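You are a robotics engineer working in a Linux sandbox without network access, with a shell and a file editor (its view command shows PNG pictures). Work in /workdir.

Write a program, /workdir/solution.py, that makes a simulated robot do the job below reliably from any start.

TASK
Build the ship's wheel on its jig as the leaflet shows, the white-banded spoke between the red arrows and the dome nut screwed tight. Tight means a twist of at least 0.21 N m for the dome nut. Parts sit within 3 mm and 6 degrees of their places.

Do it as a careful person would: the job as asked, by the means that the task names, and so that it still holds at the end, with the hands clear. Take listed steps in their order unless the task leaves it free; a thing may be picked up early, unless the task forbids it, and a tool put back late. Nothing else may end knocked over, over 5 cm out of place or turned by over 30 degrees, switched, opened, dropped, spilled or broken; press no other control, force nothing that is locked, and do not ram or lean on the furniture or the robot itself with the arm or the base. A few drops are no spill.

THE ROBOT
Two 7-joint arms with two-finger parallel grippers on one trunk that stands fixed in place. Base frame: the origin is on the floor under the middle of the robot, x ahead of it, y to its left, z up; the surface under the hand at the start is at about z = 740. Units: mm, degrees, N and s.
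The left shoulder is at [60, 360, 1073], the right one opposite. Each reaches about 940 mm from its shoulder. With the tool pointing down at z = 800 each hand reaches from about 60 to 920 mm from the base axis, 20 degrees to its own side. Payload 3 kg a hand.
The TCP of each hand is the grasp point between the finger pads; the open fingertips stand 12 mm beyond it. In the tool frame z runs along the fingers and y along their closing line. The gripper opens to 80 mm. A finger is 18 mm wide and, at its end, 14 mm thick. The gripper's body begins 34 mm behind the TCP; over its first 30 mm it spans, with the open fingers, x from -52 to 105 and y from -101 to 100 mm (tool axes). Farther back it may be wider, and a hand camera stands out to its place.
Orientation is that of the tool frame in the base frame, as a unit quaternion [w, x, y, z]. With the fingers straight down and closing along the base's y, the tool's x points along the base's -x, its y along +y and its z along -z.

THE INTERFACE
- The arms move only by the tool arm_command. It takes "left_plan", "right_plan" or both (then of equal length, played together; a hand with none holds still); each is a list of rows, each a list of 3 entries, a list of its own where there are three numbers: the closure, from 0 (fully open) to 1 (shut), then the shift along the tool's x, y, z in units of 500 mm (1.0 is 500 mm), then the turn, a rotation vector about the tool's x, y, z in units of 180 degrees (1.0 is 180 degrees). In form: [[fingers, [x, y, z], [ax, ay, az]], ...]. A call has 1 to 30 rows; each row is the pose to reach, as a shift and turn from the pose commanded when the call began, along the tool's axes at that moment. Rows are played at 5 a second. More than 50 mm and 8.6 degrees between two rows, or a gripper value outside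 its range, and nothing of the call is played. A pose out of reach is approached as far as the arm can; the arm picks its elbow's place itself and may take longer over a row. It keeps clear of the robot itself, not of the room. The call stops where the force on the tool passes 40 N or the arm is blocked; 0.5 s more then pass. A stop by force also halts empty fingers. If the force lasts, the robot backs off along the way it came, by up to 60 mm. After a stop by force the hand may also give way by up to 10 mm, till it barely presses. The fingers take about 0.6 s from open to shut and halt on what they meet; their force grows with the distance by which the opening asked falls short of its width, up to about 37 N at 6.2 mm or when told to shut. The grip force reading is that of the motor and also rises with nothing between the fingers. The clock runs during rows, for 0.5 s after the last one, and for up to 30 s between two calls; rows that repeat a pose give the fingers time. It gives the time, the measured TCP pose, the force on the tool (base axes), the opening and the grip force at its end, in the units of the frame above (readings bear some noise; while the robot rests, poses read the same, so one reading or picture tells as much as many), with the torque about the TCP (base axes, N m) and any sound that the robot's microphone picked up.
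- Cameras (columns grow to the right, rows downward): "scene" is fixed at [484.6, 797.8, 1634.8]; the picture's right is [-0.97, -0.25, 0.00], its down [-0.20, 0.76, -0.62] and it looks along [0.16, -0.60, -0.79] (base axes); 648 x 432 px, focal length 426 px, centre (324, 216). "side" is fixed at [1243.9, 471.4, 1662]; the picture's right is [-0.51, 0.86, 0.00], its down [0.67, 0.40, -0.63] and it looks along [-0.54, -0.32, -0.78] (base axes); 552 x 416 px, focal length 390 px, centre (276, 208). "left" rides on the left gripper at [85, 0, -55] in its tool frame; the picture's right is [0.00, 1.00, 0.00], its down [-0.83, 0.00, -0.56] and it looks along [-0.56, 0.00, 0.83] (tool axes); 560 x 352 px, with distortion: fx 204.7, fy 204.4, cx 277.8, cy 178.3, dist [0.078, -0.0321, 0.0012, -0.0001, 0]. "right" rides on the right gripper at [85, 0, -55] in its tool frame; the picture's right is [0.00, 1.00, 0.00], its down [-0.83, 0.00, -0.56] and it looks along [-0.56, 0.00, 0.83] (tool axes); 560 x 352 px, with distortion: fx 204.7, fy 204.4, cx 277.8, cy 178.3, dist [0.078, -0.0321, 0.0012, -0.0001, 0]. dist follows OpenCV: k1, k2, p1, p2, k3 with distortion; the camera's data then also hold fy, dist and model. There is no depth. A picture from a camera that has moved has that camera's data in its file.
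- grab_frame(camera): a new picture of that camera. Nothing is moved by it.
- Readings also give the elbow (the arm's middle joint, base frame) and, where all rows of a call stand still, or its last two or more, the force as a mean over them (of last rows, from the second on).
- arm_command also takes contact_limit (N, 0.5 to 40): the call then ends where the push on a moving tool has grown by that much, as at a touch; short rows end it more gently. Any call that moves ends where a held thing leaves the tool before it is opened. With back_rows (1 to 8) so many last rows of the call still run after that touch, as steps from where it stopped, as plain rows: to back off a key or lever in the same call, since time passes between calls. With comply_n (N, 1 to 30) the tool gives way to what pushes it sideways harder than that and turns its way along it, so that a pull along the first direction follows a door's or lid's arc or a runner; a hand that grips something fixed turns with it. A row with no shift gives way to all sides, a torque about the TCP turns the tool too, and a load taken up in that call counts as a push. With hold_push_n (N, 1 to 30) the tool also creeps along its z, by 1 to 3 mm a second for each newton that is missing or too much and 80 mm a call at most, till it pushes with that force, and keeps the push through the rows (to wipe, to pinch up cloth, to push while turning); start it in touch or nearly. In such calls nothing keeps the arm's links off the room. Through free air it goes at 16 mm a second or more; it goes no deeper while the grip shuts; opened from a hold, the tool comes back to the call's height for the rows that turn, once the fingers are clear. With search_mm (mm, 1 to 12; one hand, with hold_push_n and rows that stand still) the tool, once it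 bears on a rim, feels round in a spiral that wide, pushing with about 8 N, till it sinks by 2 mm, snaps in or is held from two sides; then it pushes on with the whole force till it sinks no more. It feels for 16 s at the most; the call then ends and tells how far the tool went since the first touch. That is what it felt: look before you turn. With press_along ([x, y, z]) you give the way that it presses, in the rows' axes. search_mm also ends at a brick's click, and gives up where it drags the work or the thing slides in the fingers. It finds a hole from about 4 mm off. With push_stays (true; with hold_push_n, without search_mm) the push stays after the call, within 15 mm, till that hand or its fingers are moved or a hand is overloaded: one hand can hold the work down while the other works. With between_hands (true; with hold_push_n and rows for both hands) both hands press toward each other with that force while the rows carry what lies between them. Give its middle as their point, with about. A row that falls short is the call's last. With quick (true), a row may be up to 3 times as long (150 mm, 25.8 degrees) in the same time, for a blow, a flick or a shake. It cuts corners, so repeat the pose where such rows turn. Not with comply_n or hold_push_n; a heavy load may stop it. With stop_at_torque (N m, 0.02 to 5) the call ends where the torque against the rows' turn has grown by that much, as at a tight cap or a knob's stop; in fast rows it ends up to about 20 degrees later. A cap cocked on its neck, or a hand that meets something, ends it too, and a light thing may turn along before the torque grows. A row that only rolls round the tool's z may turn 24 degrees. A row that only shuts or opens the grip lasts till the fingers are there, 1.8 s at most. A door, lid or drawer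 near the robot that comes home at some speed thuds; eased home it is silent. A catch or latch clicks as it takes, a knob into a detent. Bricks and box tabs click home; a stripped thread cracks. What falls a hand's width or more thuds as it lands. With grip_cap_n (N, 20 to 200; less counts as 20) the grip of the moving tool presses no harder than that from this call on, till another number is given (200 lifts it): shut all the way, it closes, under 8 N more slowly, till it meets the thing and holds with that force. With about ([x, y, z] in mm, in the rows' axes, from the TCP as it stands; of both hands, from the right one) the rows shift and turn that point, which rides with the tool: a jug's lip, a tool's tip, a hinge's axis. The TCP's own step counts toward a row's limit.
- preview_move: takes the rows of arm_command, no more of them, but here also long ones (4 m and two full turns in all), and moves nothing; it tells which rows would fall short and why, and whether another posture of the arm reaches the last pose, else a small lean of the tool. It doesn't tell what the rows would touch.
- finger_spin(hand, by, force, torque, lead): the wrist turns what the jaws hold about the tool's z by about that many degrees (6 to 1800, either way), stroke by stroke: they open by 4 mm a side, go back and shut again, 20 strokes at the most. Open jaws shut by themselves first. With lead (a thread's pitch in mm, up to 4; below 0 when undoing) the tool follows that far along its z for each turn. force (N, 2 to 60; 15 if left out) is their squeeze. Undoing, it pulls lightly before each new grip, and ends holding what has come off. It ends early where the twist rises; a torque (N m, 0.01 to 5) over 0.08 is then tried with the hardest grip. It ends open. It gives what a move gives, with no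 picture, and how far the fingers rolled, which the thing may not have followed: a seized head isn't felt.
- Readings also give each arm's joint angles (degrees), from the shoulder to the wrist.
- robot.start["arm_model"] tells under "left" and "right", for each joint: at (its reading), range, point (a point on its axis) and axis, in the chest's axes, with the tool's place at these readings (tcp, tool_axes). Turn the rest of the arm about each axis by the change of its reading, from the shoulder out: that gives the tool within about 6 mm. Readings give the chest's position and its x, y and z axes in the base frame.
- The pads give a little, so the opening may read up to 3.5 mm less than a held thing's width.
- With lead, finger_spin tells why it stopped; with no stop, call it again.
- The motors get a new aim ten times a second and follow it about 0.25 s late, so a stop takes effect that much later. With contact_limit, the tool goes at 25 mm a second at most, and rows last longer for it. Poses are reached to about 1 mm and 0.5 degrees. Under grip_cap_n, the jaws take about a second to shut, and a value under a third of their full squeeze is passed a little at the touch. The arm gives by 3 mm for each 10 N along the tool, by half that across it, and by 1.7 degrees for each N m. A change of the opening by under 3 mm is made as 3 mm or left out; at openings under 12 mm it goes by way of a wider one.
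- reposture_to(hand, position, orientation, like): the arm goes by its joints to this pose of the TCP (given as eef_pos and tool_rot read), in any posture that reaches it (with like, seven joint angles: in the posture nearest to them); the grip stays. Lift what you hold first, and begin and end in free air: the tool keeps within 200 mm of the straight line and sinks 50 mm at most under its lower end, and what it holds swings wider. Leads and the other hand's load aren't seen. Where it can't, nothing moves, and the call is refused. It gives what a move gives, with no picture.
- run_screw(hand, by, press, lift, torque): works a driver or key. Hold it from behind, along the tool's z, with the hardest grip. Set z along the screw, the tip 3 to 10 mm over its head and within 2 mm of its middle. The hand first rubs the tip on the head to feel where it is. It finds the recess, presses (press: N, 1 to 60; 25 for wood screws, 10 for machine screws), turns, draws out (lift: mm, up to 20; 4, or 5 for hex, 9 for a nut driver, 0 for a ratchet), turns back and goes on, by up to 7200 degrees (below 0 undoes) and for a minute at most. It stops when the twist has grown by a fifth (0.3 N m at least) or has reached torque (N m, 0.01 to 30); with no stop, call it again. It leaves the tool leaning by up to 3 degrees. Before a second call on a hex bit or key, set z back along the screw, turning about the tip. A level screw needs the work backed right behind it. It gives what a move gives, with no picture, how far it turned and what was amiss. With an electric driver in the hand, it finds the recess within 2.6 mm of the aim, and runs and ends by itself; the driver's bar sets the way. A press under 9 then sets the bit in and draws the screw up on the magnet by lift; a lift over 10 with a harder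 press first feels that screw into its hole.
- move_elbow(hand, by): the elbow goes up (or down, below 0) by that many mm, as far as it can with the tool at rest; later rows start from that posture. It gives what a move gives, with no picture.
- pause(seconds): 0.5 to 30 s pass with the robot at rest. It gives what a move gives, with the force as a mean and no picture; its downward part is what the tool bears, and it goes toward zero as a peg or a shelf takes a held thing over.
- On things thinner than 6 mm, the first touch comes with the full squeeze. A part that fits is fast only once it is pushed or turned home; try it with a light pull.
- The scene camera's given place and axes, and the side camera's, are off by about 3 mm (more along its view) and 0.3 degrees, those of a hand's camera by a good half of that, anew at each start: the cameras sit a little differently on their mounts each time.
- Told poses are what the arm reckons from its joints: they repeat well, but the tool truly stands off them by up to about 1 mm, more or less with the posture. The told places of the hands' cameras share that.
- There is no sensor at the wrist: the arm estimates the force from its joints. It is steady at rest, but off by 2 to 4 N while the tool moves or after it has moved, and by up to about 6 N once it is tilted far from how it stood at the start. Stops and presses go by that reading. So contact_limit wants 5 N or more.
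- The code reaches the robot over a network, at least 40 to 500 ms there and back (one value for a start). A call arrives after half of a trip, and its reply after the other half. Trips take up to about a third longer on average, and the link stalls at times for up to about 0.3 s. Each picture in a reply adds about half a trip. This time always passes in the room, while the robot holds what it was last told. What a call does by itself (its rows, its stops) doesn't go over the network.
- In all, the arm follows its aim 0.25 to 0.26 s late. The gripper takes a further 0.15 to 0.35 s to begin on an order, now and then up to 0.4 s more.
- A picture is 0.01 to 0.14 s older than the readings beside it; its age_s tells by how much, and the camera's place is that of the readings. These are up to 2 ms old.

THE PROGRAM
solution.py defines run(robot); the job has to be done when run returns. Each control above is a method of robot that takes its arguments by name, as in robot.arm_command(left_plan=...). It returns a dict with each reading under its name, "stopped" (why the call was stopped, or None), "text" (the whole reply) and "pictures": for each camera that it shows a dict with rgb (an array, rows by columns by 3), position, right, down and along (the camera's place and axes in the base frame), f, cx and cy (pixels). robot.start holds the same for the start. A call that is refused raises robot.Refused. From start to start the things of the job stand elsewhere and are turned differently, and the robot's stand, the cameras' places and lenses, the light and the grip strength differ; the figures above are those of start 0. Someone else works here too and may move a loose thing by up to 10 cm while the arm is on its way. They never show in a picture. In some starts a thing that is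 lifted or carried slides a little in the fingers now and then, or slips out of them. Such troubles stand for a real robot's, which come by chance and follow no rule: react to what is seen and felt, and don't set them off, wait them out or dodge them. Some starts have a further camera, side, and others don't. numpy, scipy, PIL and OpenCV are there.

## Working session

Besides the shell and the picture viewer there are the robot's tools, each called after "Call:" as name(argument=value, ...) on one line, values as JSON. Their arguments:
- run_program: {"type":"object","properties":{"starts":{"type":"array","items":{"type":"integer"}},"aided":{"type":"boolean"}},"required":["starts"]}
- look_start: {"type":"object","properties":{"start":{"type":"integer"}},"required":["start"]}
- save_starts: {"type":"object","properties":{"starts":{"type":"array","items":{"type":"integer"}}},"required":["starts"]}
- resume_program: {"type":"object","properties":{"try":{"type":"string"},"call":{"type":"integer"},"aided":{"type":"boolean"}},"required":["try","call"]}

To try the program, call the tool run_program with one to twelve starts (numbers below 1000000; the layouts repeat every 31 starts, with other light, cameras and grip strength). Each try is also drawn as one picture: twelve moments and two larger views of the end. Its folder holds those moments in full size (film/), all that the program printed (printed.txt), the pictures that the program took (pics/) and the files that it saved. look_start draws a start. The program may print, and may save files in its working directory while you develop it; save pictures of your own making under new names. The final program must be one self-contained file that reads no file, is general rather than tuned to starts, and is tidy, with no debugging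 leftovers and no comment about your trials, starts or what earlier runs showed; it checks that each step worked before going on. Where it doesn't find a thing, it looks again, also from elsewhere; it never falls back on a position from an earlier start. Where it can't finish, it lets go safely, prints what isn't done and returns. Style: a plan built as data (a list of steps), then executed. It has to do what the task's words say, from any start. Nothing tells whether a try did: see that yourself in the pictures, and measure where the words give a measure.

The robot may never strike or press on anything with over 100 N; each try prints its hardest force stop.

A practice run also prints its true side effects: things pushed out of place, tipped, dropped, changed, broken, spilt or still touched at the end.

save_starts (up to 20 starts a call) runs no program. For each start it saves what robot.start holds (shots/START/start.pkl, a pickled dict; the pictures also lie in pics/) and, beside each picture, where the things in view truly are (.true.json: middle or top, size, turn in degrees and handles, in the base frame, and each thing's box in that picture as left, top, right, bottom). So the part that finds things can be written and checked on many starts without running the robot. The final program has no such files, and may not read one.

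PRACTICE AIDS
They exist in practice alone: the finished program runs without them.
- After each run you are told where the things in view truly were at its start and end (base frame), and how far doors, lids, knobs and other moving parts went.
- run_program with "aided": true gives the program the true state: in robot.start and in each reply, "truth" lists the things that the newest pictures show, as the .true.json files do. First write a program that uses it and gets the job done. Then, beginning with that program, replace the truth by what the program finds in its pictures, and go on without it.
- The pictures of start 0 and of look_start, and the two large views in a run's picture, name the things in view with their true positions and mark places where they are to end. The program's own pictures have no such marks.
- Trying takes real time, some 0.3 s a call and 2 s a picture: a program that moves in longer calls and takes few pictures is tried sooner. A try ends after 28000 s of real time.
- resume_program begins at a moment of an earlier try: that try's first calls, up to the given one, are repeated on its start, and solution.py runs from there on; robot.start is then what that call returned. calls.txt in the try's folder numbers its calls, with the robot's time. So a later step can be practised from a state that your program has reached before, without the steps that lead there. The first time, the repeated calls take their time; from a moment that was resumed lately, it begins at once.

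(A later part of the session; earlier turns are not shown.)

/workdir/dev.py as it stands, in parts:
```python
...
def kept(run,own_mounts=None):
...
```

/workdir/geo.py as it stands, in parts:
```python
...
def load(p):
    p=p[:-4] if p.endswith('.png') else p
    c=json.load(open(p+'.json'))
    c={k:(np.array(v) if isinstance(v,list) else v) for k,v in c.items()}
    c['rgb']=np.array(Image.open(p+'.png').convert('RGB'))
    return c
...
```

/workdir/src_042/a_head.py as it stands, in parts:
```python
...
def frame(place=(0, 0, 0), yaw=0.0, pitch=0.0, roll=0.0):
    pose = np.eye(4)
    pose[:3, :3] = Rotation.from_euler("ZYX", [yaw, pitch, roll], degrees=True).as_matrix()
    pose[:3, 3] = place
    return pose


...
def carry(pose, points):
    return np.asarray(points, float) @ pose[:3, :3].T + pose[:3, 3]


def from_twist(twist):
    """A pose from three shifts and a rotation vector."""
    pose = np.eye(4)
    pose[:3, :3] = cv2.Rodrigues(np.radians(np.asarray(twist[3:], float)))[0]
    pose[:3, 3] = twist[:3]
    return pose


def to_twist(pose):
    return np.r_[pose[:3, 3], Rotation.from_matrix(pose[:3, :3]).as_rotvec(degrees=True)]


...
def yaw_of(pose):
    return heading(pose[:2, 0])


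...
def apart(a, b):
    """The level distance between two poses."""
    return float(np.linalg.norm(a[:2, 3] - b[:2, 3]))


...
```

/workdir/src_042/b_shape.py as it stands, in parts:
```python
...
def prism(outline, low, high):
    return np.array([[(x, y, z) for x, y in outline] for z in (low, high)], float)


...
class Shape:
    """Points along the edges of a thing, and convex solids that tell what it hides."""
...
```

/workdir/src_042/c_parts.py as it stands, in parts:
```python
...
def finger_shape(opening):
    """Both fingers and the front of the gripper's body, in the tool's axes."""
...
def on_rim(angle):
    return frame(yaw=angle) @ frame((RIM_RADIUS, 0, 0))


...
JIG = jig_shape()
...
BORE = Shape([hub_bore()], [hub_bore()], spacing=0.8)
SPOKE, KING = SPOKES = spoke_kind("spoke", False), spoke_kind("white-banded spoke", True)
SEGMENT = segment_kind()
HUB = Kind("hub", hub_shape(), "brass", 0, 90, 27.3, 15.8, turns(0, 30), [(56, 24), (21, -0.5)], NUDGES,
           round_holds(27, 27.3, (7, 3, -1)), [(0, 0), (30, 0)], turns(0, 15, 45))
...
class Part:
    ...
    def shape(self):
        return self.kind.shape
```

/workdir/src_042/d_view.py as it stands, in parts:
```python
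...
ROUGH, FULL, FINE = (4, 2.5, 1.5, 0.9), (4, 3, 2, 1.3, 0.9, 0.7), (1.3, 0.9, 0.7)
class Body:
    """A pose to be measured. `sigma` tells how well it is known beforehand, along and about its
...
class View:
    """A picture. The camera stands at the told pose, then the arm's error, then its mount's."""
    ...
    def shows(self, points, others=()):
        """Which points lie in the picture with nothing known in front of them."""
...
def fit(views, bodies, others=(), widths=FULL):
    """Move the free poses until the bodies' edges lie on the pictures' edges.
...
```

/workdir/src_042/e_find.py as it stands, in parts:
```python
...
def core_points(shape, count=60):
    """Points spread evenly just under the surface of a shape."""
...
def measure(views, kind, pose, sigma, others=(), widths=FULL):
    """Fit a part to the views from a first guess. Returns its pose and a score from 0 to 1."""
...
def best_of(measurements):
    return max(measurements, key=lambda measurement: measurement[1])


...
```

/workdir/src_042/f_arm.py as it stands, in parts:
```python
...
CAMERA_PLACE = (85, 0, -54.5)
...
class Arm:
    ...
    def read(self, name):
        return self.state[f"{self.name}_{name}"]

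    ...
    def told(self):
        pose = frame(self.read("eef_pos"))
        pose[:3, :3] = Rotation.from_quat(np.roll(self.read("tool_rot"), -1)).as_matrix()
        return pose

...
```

View /tmp/m1.png

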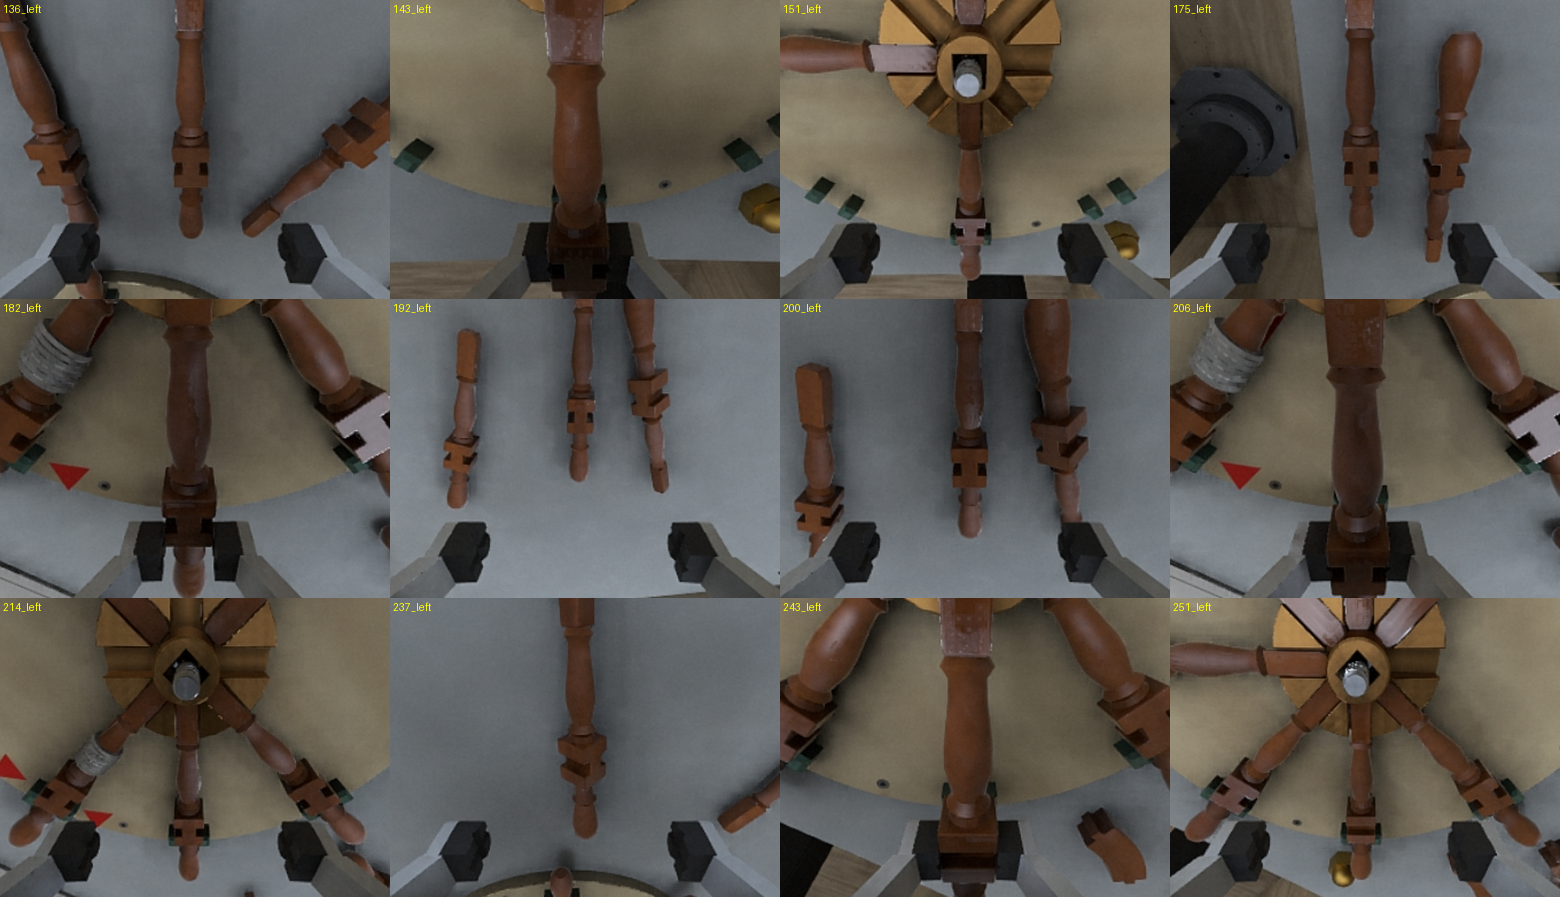

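```bash
cd /workdir && cat src/d_view.py | sed -n 1,200p | grep -v "^\s*log(" ; sed -n '/^def measure/,/^def find_jig/p' src/e_find.py | head -70
```

```text
# ---------------------------------------------------------------------------------------------
# Pictures and the fitting of shapes to them

# A fit narrows its search for edges by these steps, in pixels
ROUGH, FULL, FINE = (4, 2.5, 1.5, 0.9), (4, 3, 2, 1.3, 0.9, 0.7), (1.3, 0.9, 0.7)


class Body:
    """A pose to be measured. `sigma` tells how well it is known beforehand, along and about its
    own axes; zero keeps that part of it fixed."""

    def __init__(self, pose, sigma=(0,) * 6, shape=None):
        self.prior = np.array(pose, float)
        self.sigma = np.array(sigma, float)
        self.twist = np.zeros(6)
        self.shape = shape

    @property
    def pose(self):
        return self.prior @ from_twist(self.twist)


class View:
    """A picture. The camera stands at the told pose, then the arm's error, then its mount's."""

    def __init__(self, picture, mount=None, table=None):
        self.rgb = picture["rgb"].astype(np.float32)
        self.size = np.array(self.rgb.shape[1::-1])
        self.smooth = cv2.GaussianBlur(self.rgb, (0, 0), 0.6)
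        self.focal = np.array([picture["f"], picture.get("fy", picture["f"])])
        self.centre = np.array([picture["cx"], picture["cy"]]) - PIXEL_MIDDLE
        self.dist = np.array(picture.get("dist", np.zeros(5)), float)
        told = frame(picture["position"])
        axes = np.array([picture["right"], picture["down"], picture["along"]], float).T
        told[:3, :3] = Rotation.from_matrix(axes).as_matrix()
        self.told = Body(told)
        self.mount = mount or Body(np.eye(4))
        self.blockers = []
        logs = np.log(self.smooth + 4)
        self.tint = logs[..., :2] - logs[..., 1:]
        self.table = table_tint([self]) if table is None else table

    @property
    def pose(self):
        return self.told.pose @ self.mount.pose

    def lens(self, points):
        """Pixels of points in the camera's axes; those behind it or far aside land outside."""
        depth = np.maximum(points[..., 2], 1e-3)
        x, y = points[..., 0] / depth, points[..., 1] / depth
        k1, k2, p1, p2, k3 = self.dist
        r = np.minimum(x * x + y * y, 2.9)
        gain = 1 + r * (k1 + r * (k2 + r * k3))
        bent = np.stack([x * gain + 2 * p1 * x * y + p2 * (r + 2 * x * x),
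                         y * gain + p1 * (r + 2 * y * y) + 2 * p2 * x * y], -1)
        return np.where((x * x + y * y < 9)[..., None], bent * self.focal + self.centre, -1e3)

    def pixels(self, points):
        return self.lens(carry(inverse(self.pose), points))

    def inside(self, pixels, margin=2):
        return ((pixels > margin) & (pixels < self.size - 1 - margin)).all(-1)

    def shows(self, points, others=()):
        """Which points lie in the picture with nothing known in front of them."""
        shown, camera = self.inside(self.pixels(points)), self.pose[:3, 3]
        for other in self.blockers + list(others):
            to_other = inverse(other.pose)
            eye = carry(to_other, camera)
            margin = 1.5 if other in self.blockers else -0.25
            shown[shown] = ~other.shape.hides(eye, carry(to_other, points[shown]), margin)
        return shown


def sample(image, pixels):
    """Bilinear values of an image at an array (rows, columns, 2) of pixels."""
    pixels = pixels.astype(np.float32)
    return cv2.remap(image, pixels[..., 0], pixels[..., 1], cv2.INTER_LINEAR, borderMode=cv2.BORDER_REPLICATE)


def visible_edges(view, body, others):
    """Indices of the body's edge points that the view shows."""
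    shape, pose = body.shape, body.pose
    own_eye = carry(inverse(pose), view.pose[:3, 3])
    sight = unit(own_eye - shape.points)
    a, b = (shape.normal_a * sight).sum(1), (shape.normal_b * sight).sum(1)
    index = np.flatnonzero((a * b < 0) | (shape.creased & (a > 0) & (b > 0)))
    index = index[view.inside(view.pixels(carry(pose, shape.points[index])), 4)]
    index = index[~shape.hides(own_eye, shape.points[index])]
    return index[view.shows(carry(pose, shape.points[index]), [other for other in others if other is not body])]


class Trace:
    """The edges that a picture shows across the visible edge points of a body."""

    STEP = 0.5

    def __init__(self, view, body, others, reach):
        self.view, self.body = view, body
        self.index = visible_edges(view, body, others)
        shape = body.shape
        self.points = shape.points[self.index]
        self.origin = self.project()
        ahead = view.pixels(carry(body.pose, self.points + 0.1 * shape.tangents[self.index])) - self.origin
        self.normals = unit(ahead)[:, ::-1] * (1, -1)
        self.weights = np.minimum(10 * np.linalg.norm(ahead, axis=1) * shape.lengths[self.index], 3.0) / 3
        self.places = self.strengths = np.zeros((len(self.index), 1))
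        if not len(self.index):
            return
        offsets = np.arange(-reach - 1, reach + 1.01, self.STEP)
        across = self.origin[:, None] + self.normals[:, None] * offsets[:, None]
        along = unit(ahead)[:, None]
        colours = sum(sample(view.smooth, across + along * k) for k in (-0.8, 0, 0.8)) / 3
        change = (colours[:, 2:] - colours[:, :-2]) / (2 * self.STEP)
        grey = change.mean(2, keepdims=True)
        slope = np.linalg.norm(grey + 2.5 * (change - grey), axis=2)
        before, here, after = slope[:, :-2], slope[:, 1:-1], slope[:, 2:]
        bend = np.minimum(before - 2 * here + after, -1e-6)
        self.places = offsets[2:-2] + self.STEP * np.clip((before - after) / (2 * bend), -0.5, 0.5)
        contrast = here / (colours[:, 2:-2].mean(2) + 25)
        self.strengths = ((here > before) & (here >= after)) * np.clip((contrast - 0.03) / 0.12, 0, 1)

    def project(self):
        return self.view.pixels(carry(self.body.pose, self.points))

    def offsets(self):
        return ((self.project() - self.origin) * self.normals).sum(1)

    def match(self, width):
        """For each point, the way to the edge that it most likely belongs to, and its belief."""
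        ways = self.places - self.offsets()[:, None]
        belief = self.strengths * np.exp(-0.5 * (ways / width) ** 2)
        total = belief.sum(1)
        return (belief * ways).sum(1) / (total + 1e-9), total / (total + 0.25)


def fit(views, bodies, others=(), widths=FULL):
    """Move the free poses until the bodies' edges lie on the pictures' edges.
    Returns the share of each body's visible edges that is confirmed."""
    everything = list(bodies) + list(others)
    unknown = list(dict.fromkeys(list(bodies) + [b for v in views for b in (v.told, v.mount)]))
    slots = [(body, k) for body in unknown for k in np.flatnonzero(body.sigma)]
    stiffness = np.array([body.sigma[k] ** -2 for body, k in slots])
    for width in widths:
        traces = [Trace(v, b, everything, math.ceil(2.5 * width + 1)) for v in views for b in bodies]
        traces = [t for t in traces if len(t.index)]
        slopes = [sensitivity(trace, slots) for trace in traces]
        for _ in range(4 if slots else 0):
            normal = np.diag(stiffness)
            pull = -stiffness * np.array([body.twist[k] for body, k in slots])
            for trace, slope in zip(traces, slopes):
                way, belief = trace.match(width)
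                weighted = slope.T * (belief * trace.weights / width ** 2)
                normal, pull = normal + weighted @ slope, pull + weighted @ way
            for (body, k), step in zip(slots, np.linalg.solve(normal, pull)):
                body.twist[k] += step
    shares = []
    for body in bodies:
        own = [t for t in traces if t.body is body]
        seen = sum(t.weights.sum() for t in own)
        shares.append(sum(t.match(0.7)[1] @ t.weights for t in own) / (0.8 * seen + 3))
    return shares


def sensitivity(trace, slots):
    """How far each point of a trace moves across its edge for a unit of each unknown."""
    base = trace.offsets()
    slope = np.zeros((len(base), len(slots)))
    for column, (body, k) in enumerate(slots):
        if body in (trace.body, trace.view.told, trace.view.mount):
            body.twist[k] += 0.01
            slope[:, column] = (trace.offsets() - base) / 0.01
            body.twist[k] -= 0.01
    return slope


def measure(views, kind, pose, sigma, others=(), widths=FULL):
    """Fit a part to the views from a first guess. Returns its pose and a score from 0 to 1."""
    body = Body(pose, sigma, kind.shape)
    share = fit(views, [body], others, widths)[0]
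    filled = stuff_at(views, carry(body.pose, core_points(kind.shape)), kind.stuff, others)
    banded = ramp(band_of(views, body.pose, others), 0.1, 0.35) if kind is KING else 1
    return body.pose, float(min(share, 1.0) * ramp(filled, 0.1, 0.55) * banded)


def best_of(measurements):
    return max(measurements, key=lambda measurement: measurement[1])


def overlap(first, second):
    a, b = (footprint(part.shape, part.pose, first.pose[:2, 3] - 120, (120, 120)) for part in (first, second))
    return (a & b).sum() / max(min(a.sum(), b.sum()), 1)


def square_up(views, pose):
    """The hub's slots repeat every 45 degrees, but its square bore only every 90."""
    choices = [pose, pose @ frame(yaw=45)]
    shares = [fit(views, [Body(choice, shape=BORE)], widths=(0.7,))[0] for choice in choices]
    return choices[int(np.argmax(shares))]


def band_of(views, pose, others=()):
    """How little the middle of a spoke's shaft looks like wood."""
    points = carry(pose, [(x, y, 3) for x in np.linspace(-50, -35, 8) for y in (-3, 0, 3)])
    return 1 - stuff_at(best_views(views, Body(pose, shape=SPOKE.shape), 2), points, "wood", others)


def find_parts(views, low, high):
    """Parts that lie flat on the table, best first."""
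    chart = Chart(views, low, high, TABLE_HEIGHT + 11)
    layers = {stuff: chart.layer(stuff) for stuff in ("wood", "brass")}
    searches = [(SPOKE, range(0, 360, 4), 22, [np.eye(4), frame((-29, 0, 0), 180)]),
                (HUB, [0], 3, HUB.twins), (CAP, [0], 3, CAP.twins),
                (SEGMENT, range(0, 360, 10), 26, [np.eye(4), frame((-3, 0, 0), 180)]), (NUT, [0], 6, NUT.twins)]
    found = []
    for kind, yaws, most, twins in searches:
        for place, yaw in outline_peaks(chart, layers[kind.stuff], kind.shape, yaws, 0.22, most):
            guess = Part(kind, frame([*place, TABLE_HEIGHT + kind.rest], yaw))
            if any(score > 0.6 and other.shape.radius > 1.2 * kind.shape.radius and overlap(guess, other) > 0.4
                   for score, other in found):
                continue
            near = best_views(views, guess, 2)
            pose, score = best_of(measure(near, kind, guess.pose @ twin, (5, 5, 1, 0, 0, 8), (), ROUGH)
                                  for twin in twins)
            if score > 0.58:
                found.append((score, Part(kind, square_up(near, pose) if kind is HUB else pose)))
    parts = []
    for score, part in sorted(found, key=lambda pair: -pair[0] * pair[1].shape.radius ** 0.3):
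        if all(overlap(part, other) < 0.3 for other in parts):
            parts.append(part)
    bands = [band_of(views, part.pose) if part.kind is SPOKE else 0 for part in parts]
    if max(bands, default=0) > 0.5:
        parts[int(np.argmax(bands))].kind = KING
    return parts


def covered(view, things):
    """Which pixels of the view the things cover."""
    mask = np.zeros(view.rgb.shape[:2], np.uint8)
    for thing in things:
        for corners in corners_of(thing.shape, thing.pose):
            pixels = view.pixels(corners)
            if (pixels[:, 0] > -900).sum() > 2:
                paint(mask, pixels[pixels[:, 0] > -900], 1)
    return cv2.dilate(mask, np.ones((3, 3), np.uint8)) > 0
```

```bash
cd /workdir && ls *.py | tr '\n' ' '; sed -n '/^def find_fallen/,$p' src/e_find.py | grep -v "^\s*log("; cat src/b_shape.py | sed -n '/^class Shape/,/def hides/p'; cat build.py; python3 - <<'EOF'
import json
print(json.load(open('/workdir/runs/046_start634/pics/237_left.json')))
EOF
ls runs/045_start31 | head
```

```text
build.py c1.py c2.py c3.py c4.py c5.py cal.py cal_models.py callat.py d1.py d10.py d11.py d12.py d13.py d14.py d15.py d2.py d3.py d4.py d5.py d6.py d7.py d8.py d9.py dev.py devtail.py ed.py final.py geo.py h1.py k1.py k2.py k3.py lib_dev.py mont.py p1.py p2.py p3.py p4.py p5.py p6.py p7.py solution.py t_drop.py t_drop2.py t_drop3.py t_grip.py t_hand.py t_nut.py t_plan.py t_resume.py t_resume2.py t_small.py t_survey.py up.py w1.py w2.py def find_fallen(views, kind, place, things, likely):
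    """A part that lies anyhow near a place, even on other things, or at one of the likely poses.
    Returns its pose and a score."""
    images = [evidence(view, kind.stuff, things) for view in views]
    surplus = [np.maximum(image, 0) for image in images]
    spots = place + np.array(list(product(range(-120, 121, 10), repeat=2)))
    floors = np.minimum(Relief(things, 8).under(spots), TABLE_HEIGHT + 40)
    guesses = list(likely)
    for pitch, roll in kind.lies:
        lie = frame(pitch=pitch, roll=roll) @ frame(-kind.shape.middle)
        core, halo = carry(lie, core_points(kind.shape)), halo_points(kind.shape, lie)
        headings = np.array(turns(0, 12) if kind.stuff == "wood" else turns(0, 45 if pitch % 180 else 360))
        poses = np.tile(headings, (len(spots), 1, 1))
        poses[:, :3, 3] = np.c_[spots, floors - core[:, 2].min()].repeat(len(headings), 0)
        poses, values = evolve(poses, contrast(views, images, core, surplus, halo), np.array((4, 4, 4, 6, 5, 5)))
        guesses += [poses[0] @ lie @ twin for twin in kind.twins if values[0] > 0.05]
    rough = [measure(views, kind, guess, (4, 4, 4, 12, 12, 12), things, ROUGH) for guess in guesses]
    rough = [(pose, score) for pose, score in rough if kind.stuff == "wood" or tilt_of(pose) < 150]
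    rough = sorted(rough, key=lambda measurement: -measurement[1])[:3]
    return best_of([(None, 0)] + [measure(views, kind, pose, (3, 3, 3, 8, 8, 8), things) for pose, _ in rough])
class Shape:
    """Points along the edges of a thing, and convex solids that tell what it hides."""

    def __init__(self, lofts, solids, spacing=1.5, counts=None):
        edges = np.concatenate([loft_edges(loft) for loft in lofts])
        length = np.linalg.norm(edges[:, 1] - edges[:, 0], axis=1)
        self.counts = np.maximum(np.round(length / spacing), 1).astype(int) if counts is None else counts
        index = np.repeat(np.arange(len(edges)), self.counts)
        share = np.concatenate([(np.arange(n) + 0.5) / n for n in self.counts])
        start, end, self.normal_a, self.normal_b = edges[index].transpose(1, 0, 2)
        self.points = start + (end - start) * share[:, None]
        self.tangents = unit(end - start)
        self.lengths = (length / self.counts)[index]
        self.creased = (self.normal_a * self.normal_b).sum(1) < math.cos(math.radians(50))
        self.solids = solids
        planes = []
        for solid in solids:
            side, cap = face_normals(solid)
            normals = np.r_[side.reshape(-1, 3), [cap, -cap]]
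            through = np.r_[solid[:-1].reshape(-1, 3), solid[[-1, 0], 0]]
            planes.append(np.c_[normals, (normals * through).sum(1)])
        self.first_plane = np.cumsum([0] + [len(p) for p in planes[:-1]])
        self.planes = np.concatenate(planes)
        self.lows, self.highs = (np.array([end(solid, axis=(0, 1)) for solid in solids]) for end in (np.min, np.max))
        corners = np.concatenate([solid.reshape(-1, 3) for solid in solids])
        self.middle = (corners.min(0) + corners.max(0)) / 2
        self.radius = np.linalg.norm(corners - self.middle, axis=1).max()

    def distance(self, points):
        """About how far the nearest of the points (own axes) lies outside the solids."""
        points = points[np.linalg.norm(points - self.middle, axis=1) < self.radius + 20]
        from_planes = np.maximum.reduceat(points @ self.planes[:, :3].T - self.planes[:, 3], self.first_plane, axis=1)
        from_boxes = np.maximum(self.lows - points[:, None], points[:, None] - self.highs).max(2)
        return float(np.maximum(from_planes, from_boxes).min(initial=20))

    def hides(self, eye, points, margin=-0.25):
"""python3 build.py [extra.py]: concatenates src/*.py (+ a development tail) into solution.py"""
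import glob,sys
parts=[open(f).read().rstrip('\n') for f in sorted(glob.glob('/workdir/src/*.py'))]
parts+=[open(f).read().rstrip('\n') for f in sys.argv[1:]]
open('/workdir/solution.py','w').write('\n\n\n'.join(parts)+'\n')
{'position': [695.5, 453.4, 878.7], 'right': [0.9991, 0.0125, 0.0415], 'down': [-0.0121, -0.8401, 0.5423], 'along': [0.0417, -0.5423, -0.8392], 'f': 204.7, 'cx': 277.8, 'cy': 178.3, 'fy': 204.4, 'dist': [0.078, -0.0321, 0.0012, -0.0001, 0], 'model': 'radial', 'age_s': 0.104}
calls.txt
film
film.png
kept.pkl
log.txt
pics
printed.txt
solution.py
```

```bash
cd /workdir && cat lib_dev.py | head -40; cat > r1.py <<'EOF'
import sys,glob,re,json,pickle,os
from PIL import Image
src='\n'.join(open(f).read() for f in sorted(glob.glob('src/*.py')))
def log(*a,**k): pass
def keep(*a): pass
exec(src)
np.set_printoptions(precision=2,suppress=True,linewidth=200)
def views_of(run):
    K=pickle.load(open(f'runs/{run}/kept.pkl','rb'))
    P=sorted([p for p in glob.glob(f'runs/{run}/pics/*.json') if re.search('left|right',p) and not os.path.basename(p).startswith('000')],key=lambda p:int(os.path.basename(p).split('_')[0]))
    assert len(P)==len(K),(len(P),len(K))
    def get(i):
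        d=json.load(open(P[i]));d['rgb']=np.array(Image.open(P[i][:-4]+'png').convert('RGB'));k=K[i]
        v=View({**d,'position':carry(k['tcp'],CAMERA_PLACE)},Body(k['mount']),k['table'])
        v.blockers=[Body(k['tcp'],shape=finger_shape(k['gap']))];v.tcp=k['tcp'];v.file=P[i]
        return v
    return get
def cases(run):
    get=views_of(run);step=None;jig=None;look=None;way=None;lasttrouble=False
    for l in open(f'runs/{run}/log.txt'):
        n=[float(x) for x in re.findall(r'-?\d+\.?\d*',l)]
        if l.startswith('calibrated'): jig=frame(n[:3],n[5])
        if l.startswith('STEP'): step=l;way=None
        if l.startswith('   look'): look=int(n[0])
        if not step or 'spoke' not in step: continue
        kind=KING if 'white' in step else SPOKE
        if l.startswith(' way') and 'final' in l: way=n[1:3]
        elif l.startswith(' way'): way=None
        if way is None: continue
        if l.startswith(' inspect') and n[-1]>.5:
            v=get(look);yield 'inspect',v,kind,[frame((*way,751),yaw_of(v.tcp)+t) for t in (0,180)],[]
        if l.startswith('  held') and n[6]>.5:
            v=get(look);a=float(re.search(r'at (\d+)',step).group(1));z=v.tcp[2,3]
            yield 'held',v,kind,[frame((*(jig@on_rim(a))[:2,3],z+dz),yaw_of(jig)+a) for dz in (-8,-4,0)],[]
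        if l.startswith(' confirm') and n[-1]>.5:
            v=get(look);a=float(re.search(r'at (\d+)',step).group(1))
            yield 'confirm',v,kind,[jig@on_rim(a)@frame((0,0,11))],[Body(jig,shape=JIG)]
if __name__=='__main__':
    out=[]
    run=sys.argv[1]
    for what,v,kind,guesses,others in cases(run):
        pose,score=best_of([measure([v],kind,g,(3,3,3,1,2,4),others) for g in guesses])
        out.append((what,v.file,kind is KING,pose,score,v.tcp,v.mount.pose,v.table,others[0].pose if others else None))
    pickle.dump(out,open(f'/tmp/roll_{run}.pkl','wb'));print(run,len(out),round(min(o[4] for o in out),2))
EOF
nproc; ls runs | grep -E "^(040|041|045)" | OMP_NUM_THREADS=1 xargs -P 8 -n1 python3 r1.py 2>&1 | tr '\n' ';'
```

```text
import numpy as np, math, time
from scipy.spatial.transform import Rotation as Rot
def qR(q): return Rot.from_quat([q[1],q[2],q[3],q[0]]).as_matrix()
DOWN=np.diag([-1.,1,-1])
def Rz(a): return Rot.from_euler('z',a,degrees=True).as_matrix()
def Ry(a): return Rot.from_euler('y',a,degrees=True).as_matrix()
def Rx(a): return Rot.from_euler('x',a,degrees=True).as_matrix()
CAM=np.array([85.,0,-55])
class Dev:
    def __init__(s,robot):
        s.r=robot; s.last=robot.start; s.cl={h:(0. if robot.start[h+'_finger_gap']>78 else 1.) for h in('left','right')}
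    def pose(s,h): return np.array(s.last[h+'_eef_pos'],float),qR(s.last[h+'_tool_rot'])
    def go(s,h,p,R=None,cl=None,step=45,astep=8,hold=0,**kw):
        for it in range(5):
            p0,R0=s.pose(h)
            if R is None: R=R0
            d=R0.T@(np.array(p,float)-p0); w=Rot.from_matrix(R0.T@R).as_rotvec(degrees=True)
            n=max(1,int(math.ceil(max(np.linalg.norm(d)/step,np.linalg.norm(w)/astep))))
            if cl is not None: s.cl[h]=cl
            rows=[[s.cl[h],list(d*(i+1)/n/500),list(w*(i+1)/n/180)] for i in range(min(n,30-hold))]
            rows+=[rows[-1]]*hold
            s.last=s.r.arm_command(**{h+'_plan':rows},**kw)
            if s.last['stopped']: print('STOP',s.last['stopped']); break
            if n<=30-hold: break
        p1,R1=s.pose(h)
        print(h,'t',s.last['t'],'at',p1,'err',np.round(p1-p,1),round(np.degrees(Rot.from_matrix(R1.T@R).magnitude()),1),'F',s.last[h+'_force'],'gap',s.last[h+'_finger_gap'],'J',s.last[h+'_joint angles'],list(s.last['pictures']))
        return s.last
    def cam(s,h,c,R,**kw): return s.go(h,np.array(c,float)-R@CAM,R,**kw)
2
040_start159 24 0.71;040_start158 24 0.75;040_start155 24 0.75;040_start153 24 0.74;040_start154 24 0.74;040_start138 24 0.77;040_start156 24 0.73;040_start157 25 0.77;040_start161 24 0.71;040_start160 24 0.73;040_start20 24 0.74;040_start162 24 0.77;041_start164 24 0.72;041_start166 24 0.75;041_start163 24 0.74;041_start165 26 0.68;041_start167 25 0.71;041_start168 24 0.72;041_start170 24 0.8;041_start174 24 0.73;041_start173 25 0.73;041_start171 25 0.78;041_start183 24 0.74;041_start177 29 0.62;045_start31 24 0.76;045_start32 25 0.71;045_start36 24 0.74;045_start33 25 0.73;045_start34 26 0.73;045_start37 24 0.77;045_start35 26 0.77;045_start38 25 0.7;045_start39 24 0.76;045_start40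 24 0.77;045_start42 26 0.74;045_start41 28 0.69;
```

```bash
cd /workdir && cat > r2.py <<'EOF'
import sys
sys.argv=sys.argv[:1]+['x']+sys.argv[1:]
exec(open('r1.py').read().split("if __name__")[0])
half = [(-14.9, -10.8), (-4.7, -10.8), (-4.7, -5.2), (4.7, -5.2), (4.7, -10.8), (14.9, -10.8)]
block = prism(half + [(-x, -y) for x, y in half], -10.7, 10.7)
BLOCK=Shape([block],SPOKE.shape.solids,spacing=0.8)
def load(f,tcp,mount,table,gap):
    d=json.load(open(f));d['rgb']=np.array(Image.open(f[:-4]+'png').convert('RGB'))
    if tcp is None:
        v=View(d);tcp=np.eye(4);c=v.pose
        R=np.array([[0,1,0],[-.83,0,-.56],[-.56,0,.83]]).T;R=Rotation.from_matrix(R).as_matrix()
        tcp[:3,:3]=c[:3,:3]@R.T;tcp[:3,3]=c[:3,3]-tcp[:3,:3]@np.array([85,0,-55])
    else: v=View({**d,'position':carry(tcp,CAMERA_PLACE)},Body(mount),table)
    v.blockers=[Body(tcp,shape=finger_shape(gap))];v.tcp=tcp
    return v
def shares(v,pose,others):
    return [fit([v],[Body(pose@frame(roll=r),(.7,.7,.7,5,0,0),BLOCK)],others,FINE)[0] for r in (0,45,90,135)]
if __name__=='__main__':
    R={}
    for f in sorted(glob.glob('/tmp/roll_*.pkl')):
        for what,file,king,pose,score,tcp,mount,table,jig in pickle.load(open(f,'rb')):
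            v=load(file,tcp,mount,table,21.7 if what=='held' else 80)
            R.setdefault(what,[]).append((shares(v,pose,[] if jig is None else [Body(jig,shape=JIG)]),file,score))
    pickle.dump(R,open('/tmp/R.pkl','wb'))
    for what,L in R.items():
        S=np.array([l[0] for l in L]);m=S[:,0]-S[:,1:].max(1)
        print(what,len(L),'own',np.percentile(S[:,0],[0,5,50]),'margin',np.percentile(m,[0,1,5,50]),'vs90',np.percentile(S[:,0]-S[:,2],[0,1,5,50]))
        for i in np.argsort(m)[:4]: print('   ',L[i][1][5:],S[i],round(L[i][2],2))
    P='runs/046_start634/pics/'
    jig=frame((685,70,752))
    for f,gap,gs in (('237_left',80,[frame((693,372,751),y) for y in (90,-90)]),('243_left',21.7,[jig@on_rim(225)@frame((0,0,z)) for z in (45,50,55,60)]),('251_left',80,[jig@on_rim(225)@frame((0,0,11))])):
        v=load(P+f+'.json',None,None,None,gap)
        pose,score=best_of([measure([v],SPOKE,g,(3,3,3,1,2,4)) for g in gs])
        print(f,to_twist(pose),round(score,2),np.array(shares(v,pose,[])))
EOF
time OMP_NUM_THREADS=1 python3 r2.py
```

```text
inspect 303 own [0.81 0.87 0.92] margin [0.09 0.1  0.11 0.15] vs90 [0.09 0.1  0.11 0.15]
    040_start161/pics/212_left.json [0.9  0.33 0.8  0.33] 0.92
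    041_start173/pics/136_left.json [0.89 0.41 0.79 0.39] 0.92
    041_start173/pics/218_left.json [0.93 0.4  0.83 0.38] 0.91
    040_start156/pics/175_left.json [0.86 0.44 0.76 0.42] 0.9
held 297 own [0.7  0.77 0.86] margin [0.01 0.07 0.09 0.15] vs90 [0.01 0.07 0.09 0.15]
    041_start173/pics/083_left.json [0.77 0.49 0.76 0.48] 0.73
    040_start155/pics/179_left.json [0.82 0.5  0.78 0.51] 0.83
    041_start173/pics/184_left.json [0.85 0.52 0.8  0.53] 0.82
    041_start173/pics/143_left.json [0.82 0.44 0.75 0.44] 0.81
confirm 288 own [0.81 0.85 0.9 ] margin [0.03 0.08 0.11 0.15] vs90 [0.03 0.08 0.11 0.15]
    045_start40/pics/194_left.json [0.83 0.57 0.8  0.58] 0.91
    041_start167/pics/152_left.json [0.86 0.38 0.8  0.4 ] 0.83
    041_start168/pics/133_left.json [0.81 0.5  0.74 0.48] 0.88
    045_start37/pics/200_left.json [0.86 0.54 0.79 0.54] 0.92
237_left [701.14 369.76 743.72  -5.12  -5.06 -86.27] 0.44 [0.39 0.35 0.39 0.37]
243_left [ 599.85  -13.56  803.82   -0.7    -1.4  -135.66] 0.81 [0.81 0.33 0.87 0.31]
251_left [ 598.65  -14.95  759.11   -0.97   -0.49 -135.39] 0.8 [0.82 0.38 0.91 0.39]
real	0m46.536s
user	0m45.629s
sys	0m0.794s
```

```bash
cd /workdir && cat > r3.py <<'EOF'
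exec(open('r2.py').read().split("\nif __name__=='__main__':\n    R={}")[0])
def sh(views,pose,others,sig=(0,)*6,w=(0.7,),shape=None,turn=frame(roll=90)):
    return [fit(views,[Body(p,sig,shape or BLOCK)],others,w)[0] for p in (pose,pose@turn)]
R={}
for f in sorted(glob.glob('/tmp/roll_*.pkl')):
    for what,file,king,pose,score,tcp,mount,table,jig in pickle.load(open(f,'rb')):
        if what=='held': continue
        v=load(file,tcp,mount,table,80)
        R.setdefault(what,[]).append(sh([v],pose,[]))
for what,L in R.items():
    S=np.array(L);print(what,len(L),'own',np.percentile(S[:,0],[0,5,50]),'margin',np.percentile(S[:,0]-S[:,1],[0,1,5,50]))
P='runs/046_start634/pics/';jig=frame((685,70,752))
for f,gap,gs in (('237_left',80,[frame((693+dx,y0,751),y) for y in (90,-90) for y0 in (360,372,385,400) for dx in (0,6,-6)]),('251_left',80,[jig@on_rim(225)@frame((0,0,11))])):
    v=load(P+f+'.json',None,None,None,gap)
    pose,score=best_of([measure([v],SPOKE,g,(3,3,.7,0,0,4)) for g in gs])
    print(f,to_twist(pose),round(score,2),np.array(sh([v],pose,[])))
# finished wheels and seated hubs
M=[];H=[]
for run in [r for r in sorted(os.listdir('runs')) if r[:3] in('040','041')]:
    get=views_of(run);L=open(f'runs/{run}/log.txt').read().split('\n');step=None
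    for l in L:
        n=[float(x) for x in re.findall(r'-?\d+\.?\d*',l)]
        if l.startswith('calibrated'): jig=frame(n[:3],n[5])
        if l.startswith('STEP'): step=l
        if l.startswith('   look'): look=int(n[0])
        if l.startswith(' confirm') and 'hub' in step:
            v=get(look);pose,s=measure([v],HUB,jig,(1.5,1.5,2,2,2,2),[Body(jig,shape=JIG)]);H.append(sh([v],pose,[],shape=BORE,turn=frame(yaw=45)))
    views=[get(look-k) for k in range(3)]
    for v in views: v.told.sigma[:]=(.7,.7,.7,.1,.1,.1);fit([v],[Body(jig,shape=JIG)],[Part(SPOKE,jig@on_rim(a)@frame((0,0,11))) for a in range(0,360,45)],(2,*FINE));v.told.sigma[:]=0
    segs=[Part(SEGMENT,jig@on_rim(a+22.5)@frame((0,0,10))) for a in range(0,360,45)]
    for a in range(0,360,45):
        pose,s=measure(views,SPOKE,jig@on_rim(a)@frame((0,0,11)),(3,3,3,4,4,4),segs)
        M.append(sh(views,pose,[])+sh(views,pose,segs))
M=np.array(M);H=np.array(H)
print('done wheels',len(M),np.percentile(M[:,0]-M[:,1],[0,1,5,50]),np.percentile(M[:,2]-M[:,3],[0,1,5,50]))
print('hub',len(H),np.percentile(H[:,0]-H[:,1],[0,1,5,50]))
EOF
time OMP_NUM_THREADS=1 python3 r3.py
```

```text
inspect 303 own [0.8  0.87 0.91] margin [0.1  0.11 0.12 0.16]
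confirm 288 own [0.79 0.84 0.9 ] margin [0.04 0.09 0.11 0.15]
237_left [702.12 370.35 751.97   0.     0.   -87.43] 0.62 [0.33 0.35]
251_left [ 599.91  -13.72  760.72   -0.     -0.   -135.5 ] 0.78 [0.8  0.87]
done wheels 192 [0.04 0.05 0.06 0.08] [0.05 0.06 0.08 0.1 ]
hub 24 [0.26 0.27 0.3  0.39]
real	0m39.552s
user	0m38.888s
sys	0m0.492s
```

```bash
cd /workdir && cat > r4.py <<'EOF'
exec(open('r3.py').read().split("\nR={}\nfor f in")[0])
M=[];H=[]
for run in [r for r in sorted(os.listdir('runs')) if r[:3] in('040','041','045')]:
    get=views_of(run);L=open(f'runs/{run}/log.txt').read().split('\n');step=None;views=None;tw={}
    for l in L:
        n=[float(x) for x in re.findall(r'-?\d+\.?\d*',l)]
        if l.startswith('calibrated'): jig=frame(n[:3],n[5])
        if l.startswith('STEP'): step=l
        if l.startswith('   look'): look=int(n[0]);views=None
        if l.startswith('  sight'): tw[look]=np.array(n[1:7])
        if l.startswith('   recheck') and 'loose' not in l and ('spoke' in l or 'hub' in l) and 'check the' not in step and n[-1]>.55:
            if views is None:
                views=[get(look-k) for k in range(3)]
                for k,v in enumerate(views): v.told.twist=tw[look-k]
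            kind=HUB if 'hub' in l else KING if 'white' in l else SPOKE
            pose=(jig if kind is HUB else jig@on_rim(n[0])@frame((0,0,11)))@from_twist(n[1:7])
            near=[v for v in views if apart(v.pose,pose)<230 and v.shows(carry(pose,core_points(kind.shape))).mean()>.5]
            if kind is HUB: H.append(sh(near,pose,[],shape=BORE,turn=frame(yaw=45)))
            else: M.append(sh(near,pose,[]))
M=np.array(M);H=np.array(H)
print('spokes',len(M),np.percentile(M[:,0]-M[:,1],[0,.5,1,5,50]),M[np.argsort(M[:,0]-M[:,1])[:5]].tolist())
print('hub',len(H),np.percentile(H[:,0]-H[:,1],[0,1,5,50]))
EOF
time OMP_NUM_THREADS=1 python3 r4.py; grep -n "square_up" src/*.py | cut -c1-170
```

```text
spokes 313 [0.01 0.01 0.01 0.03 0.08] [[0.546534434992401, 0.5394970507603981], [0.5542185462782646, 0.5421585781061619], [0.5704279958452789, 0.5563533951281241], [0.5826499633359319, 0.5682925673610957], [0.5818084383886343, 0.564862099235195]]
hub 5 [0.21 0.22 0.23 0.37]
src/e_find.py:190:def square_up(views, pose):
src/e_find.py:221:                found.append((score, Part(kind, square_up(near, pose) if kind is HUB else pose)))
src/h_scene.py:213:                    part.pose = settled(part.kind, square_up(views, pose) if part.kind is HUB else pose)
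src/i_job.py:212:        part.pose = square_up([view], pose) if part.kind is HUB else pose
real	0m8.550s
user	0m7.878s
sys	0m0.340s
```

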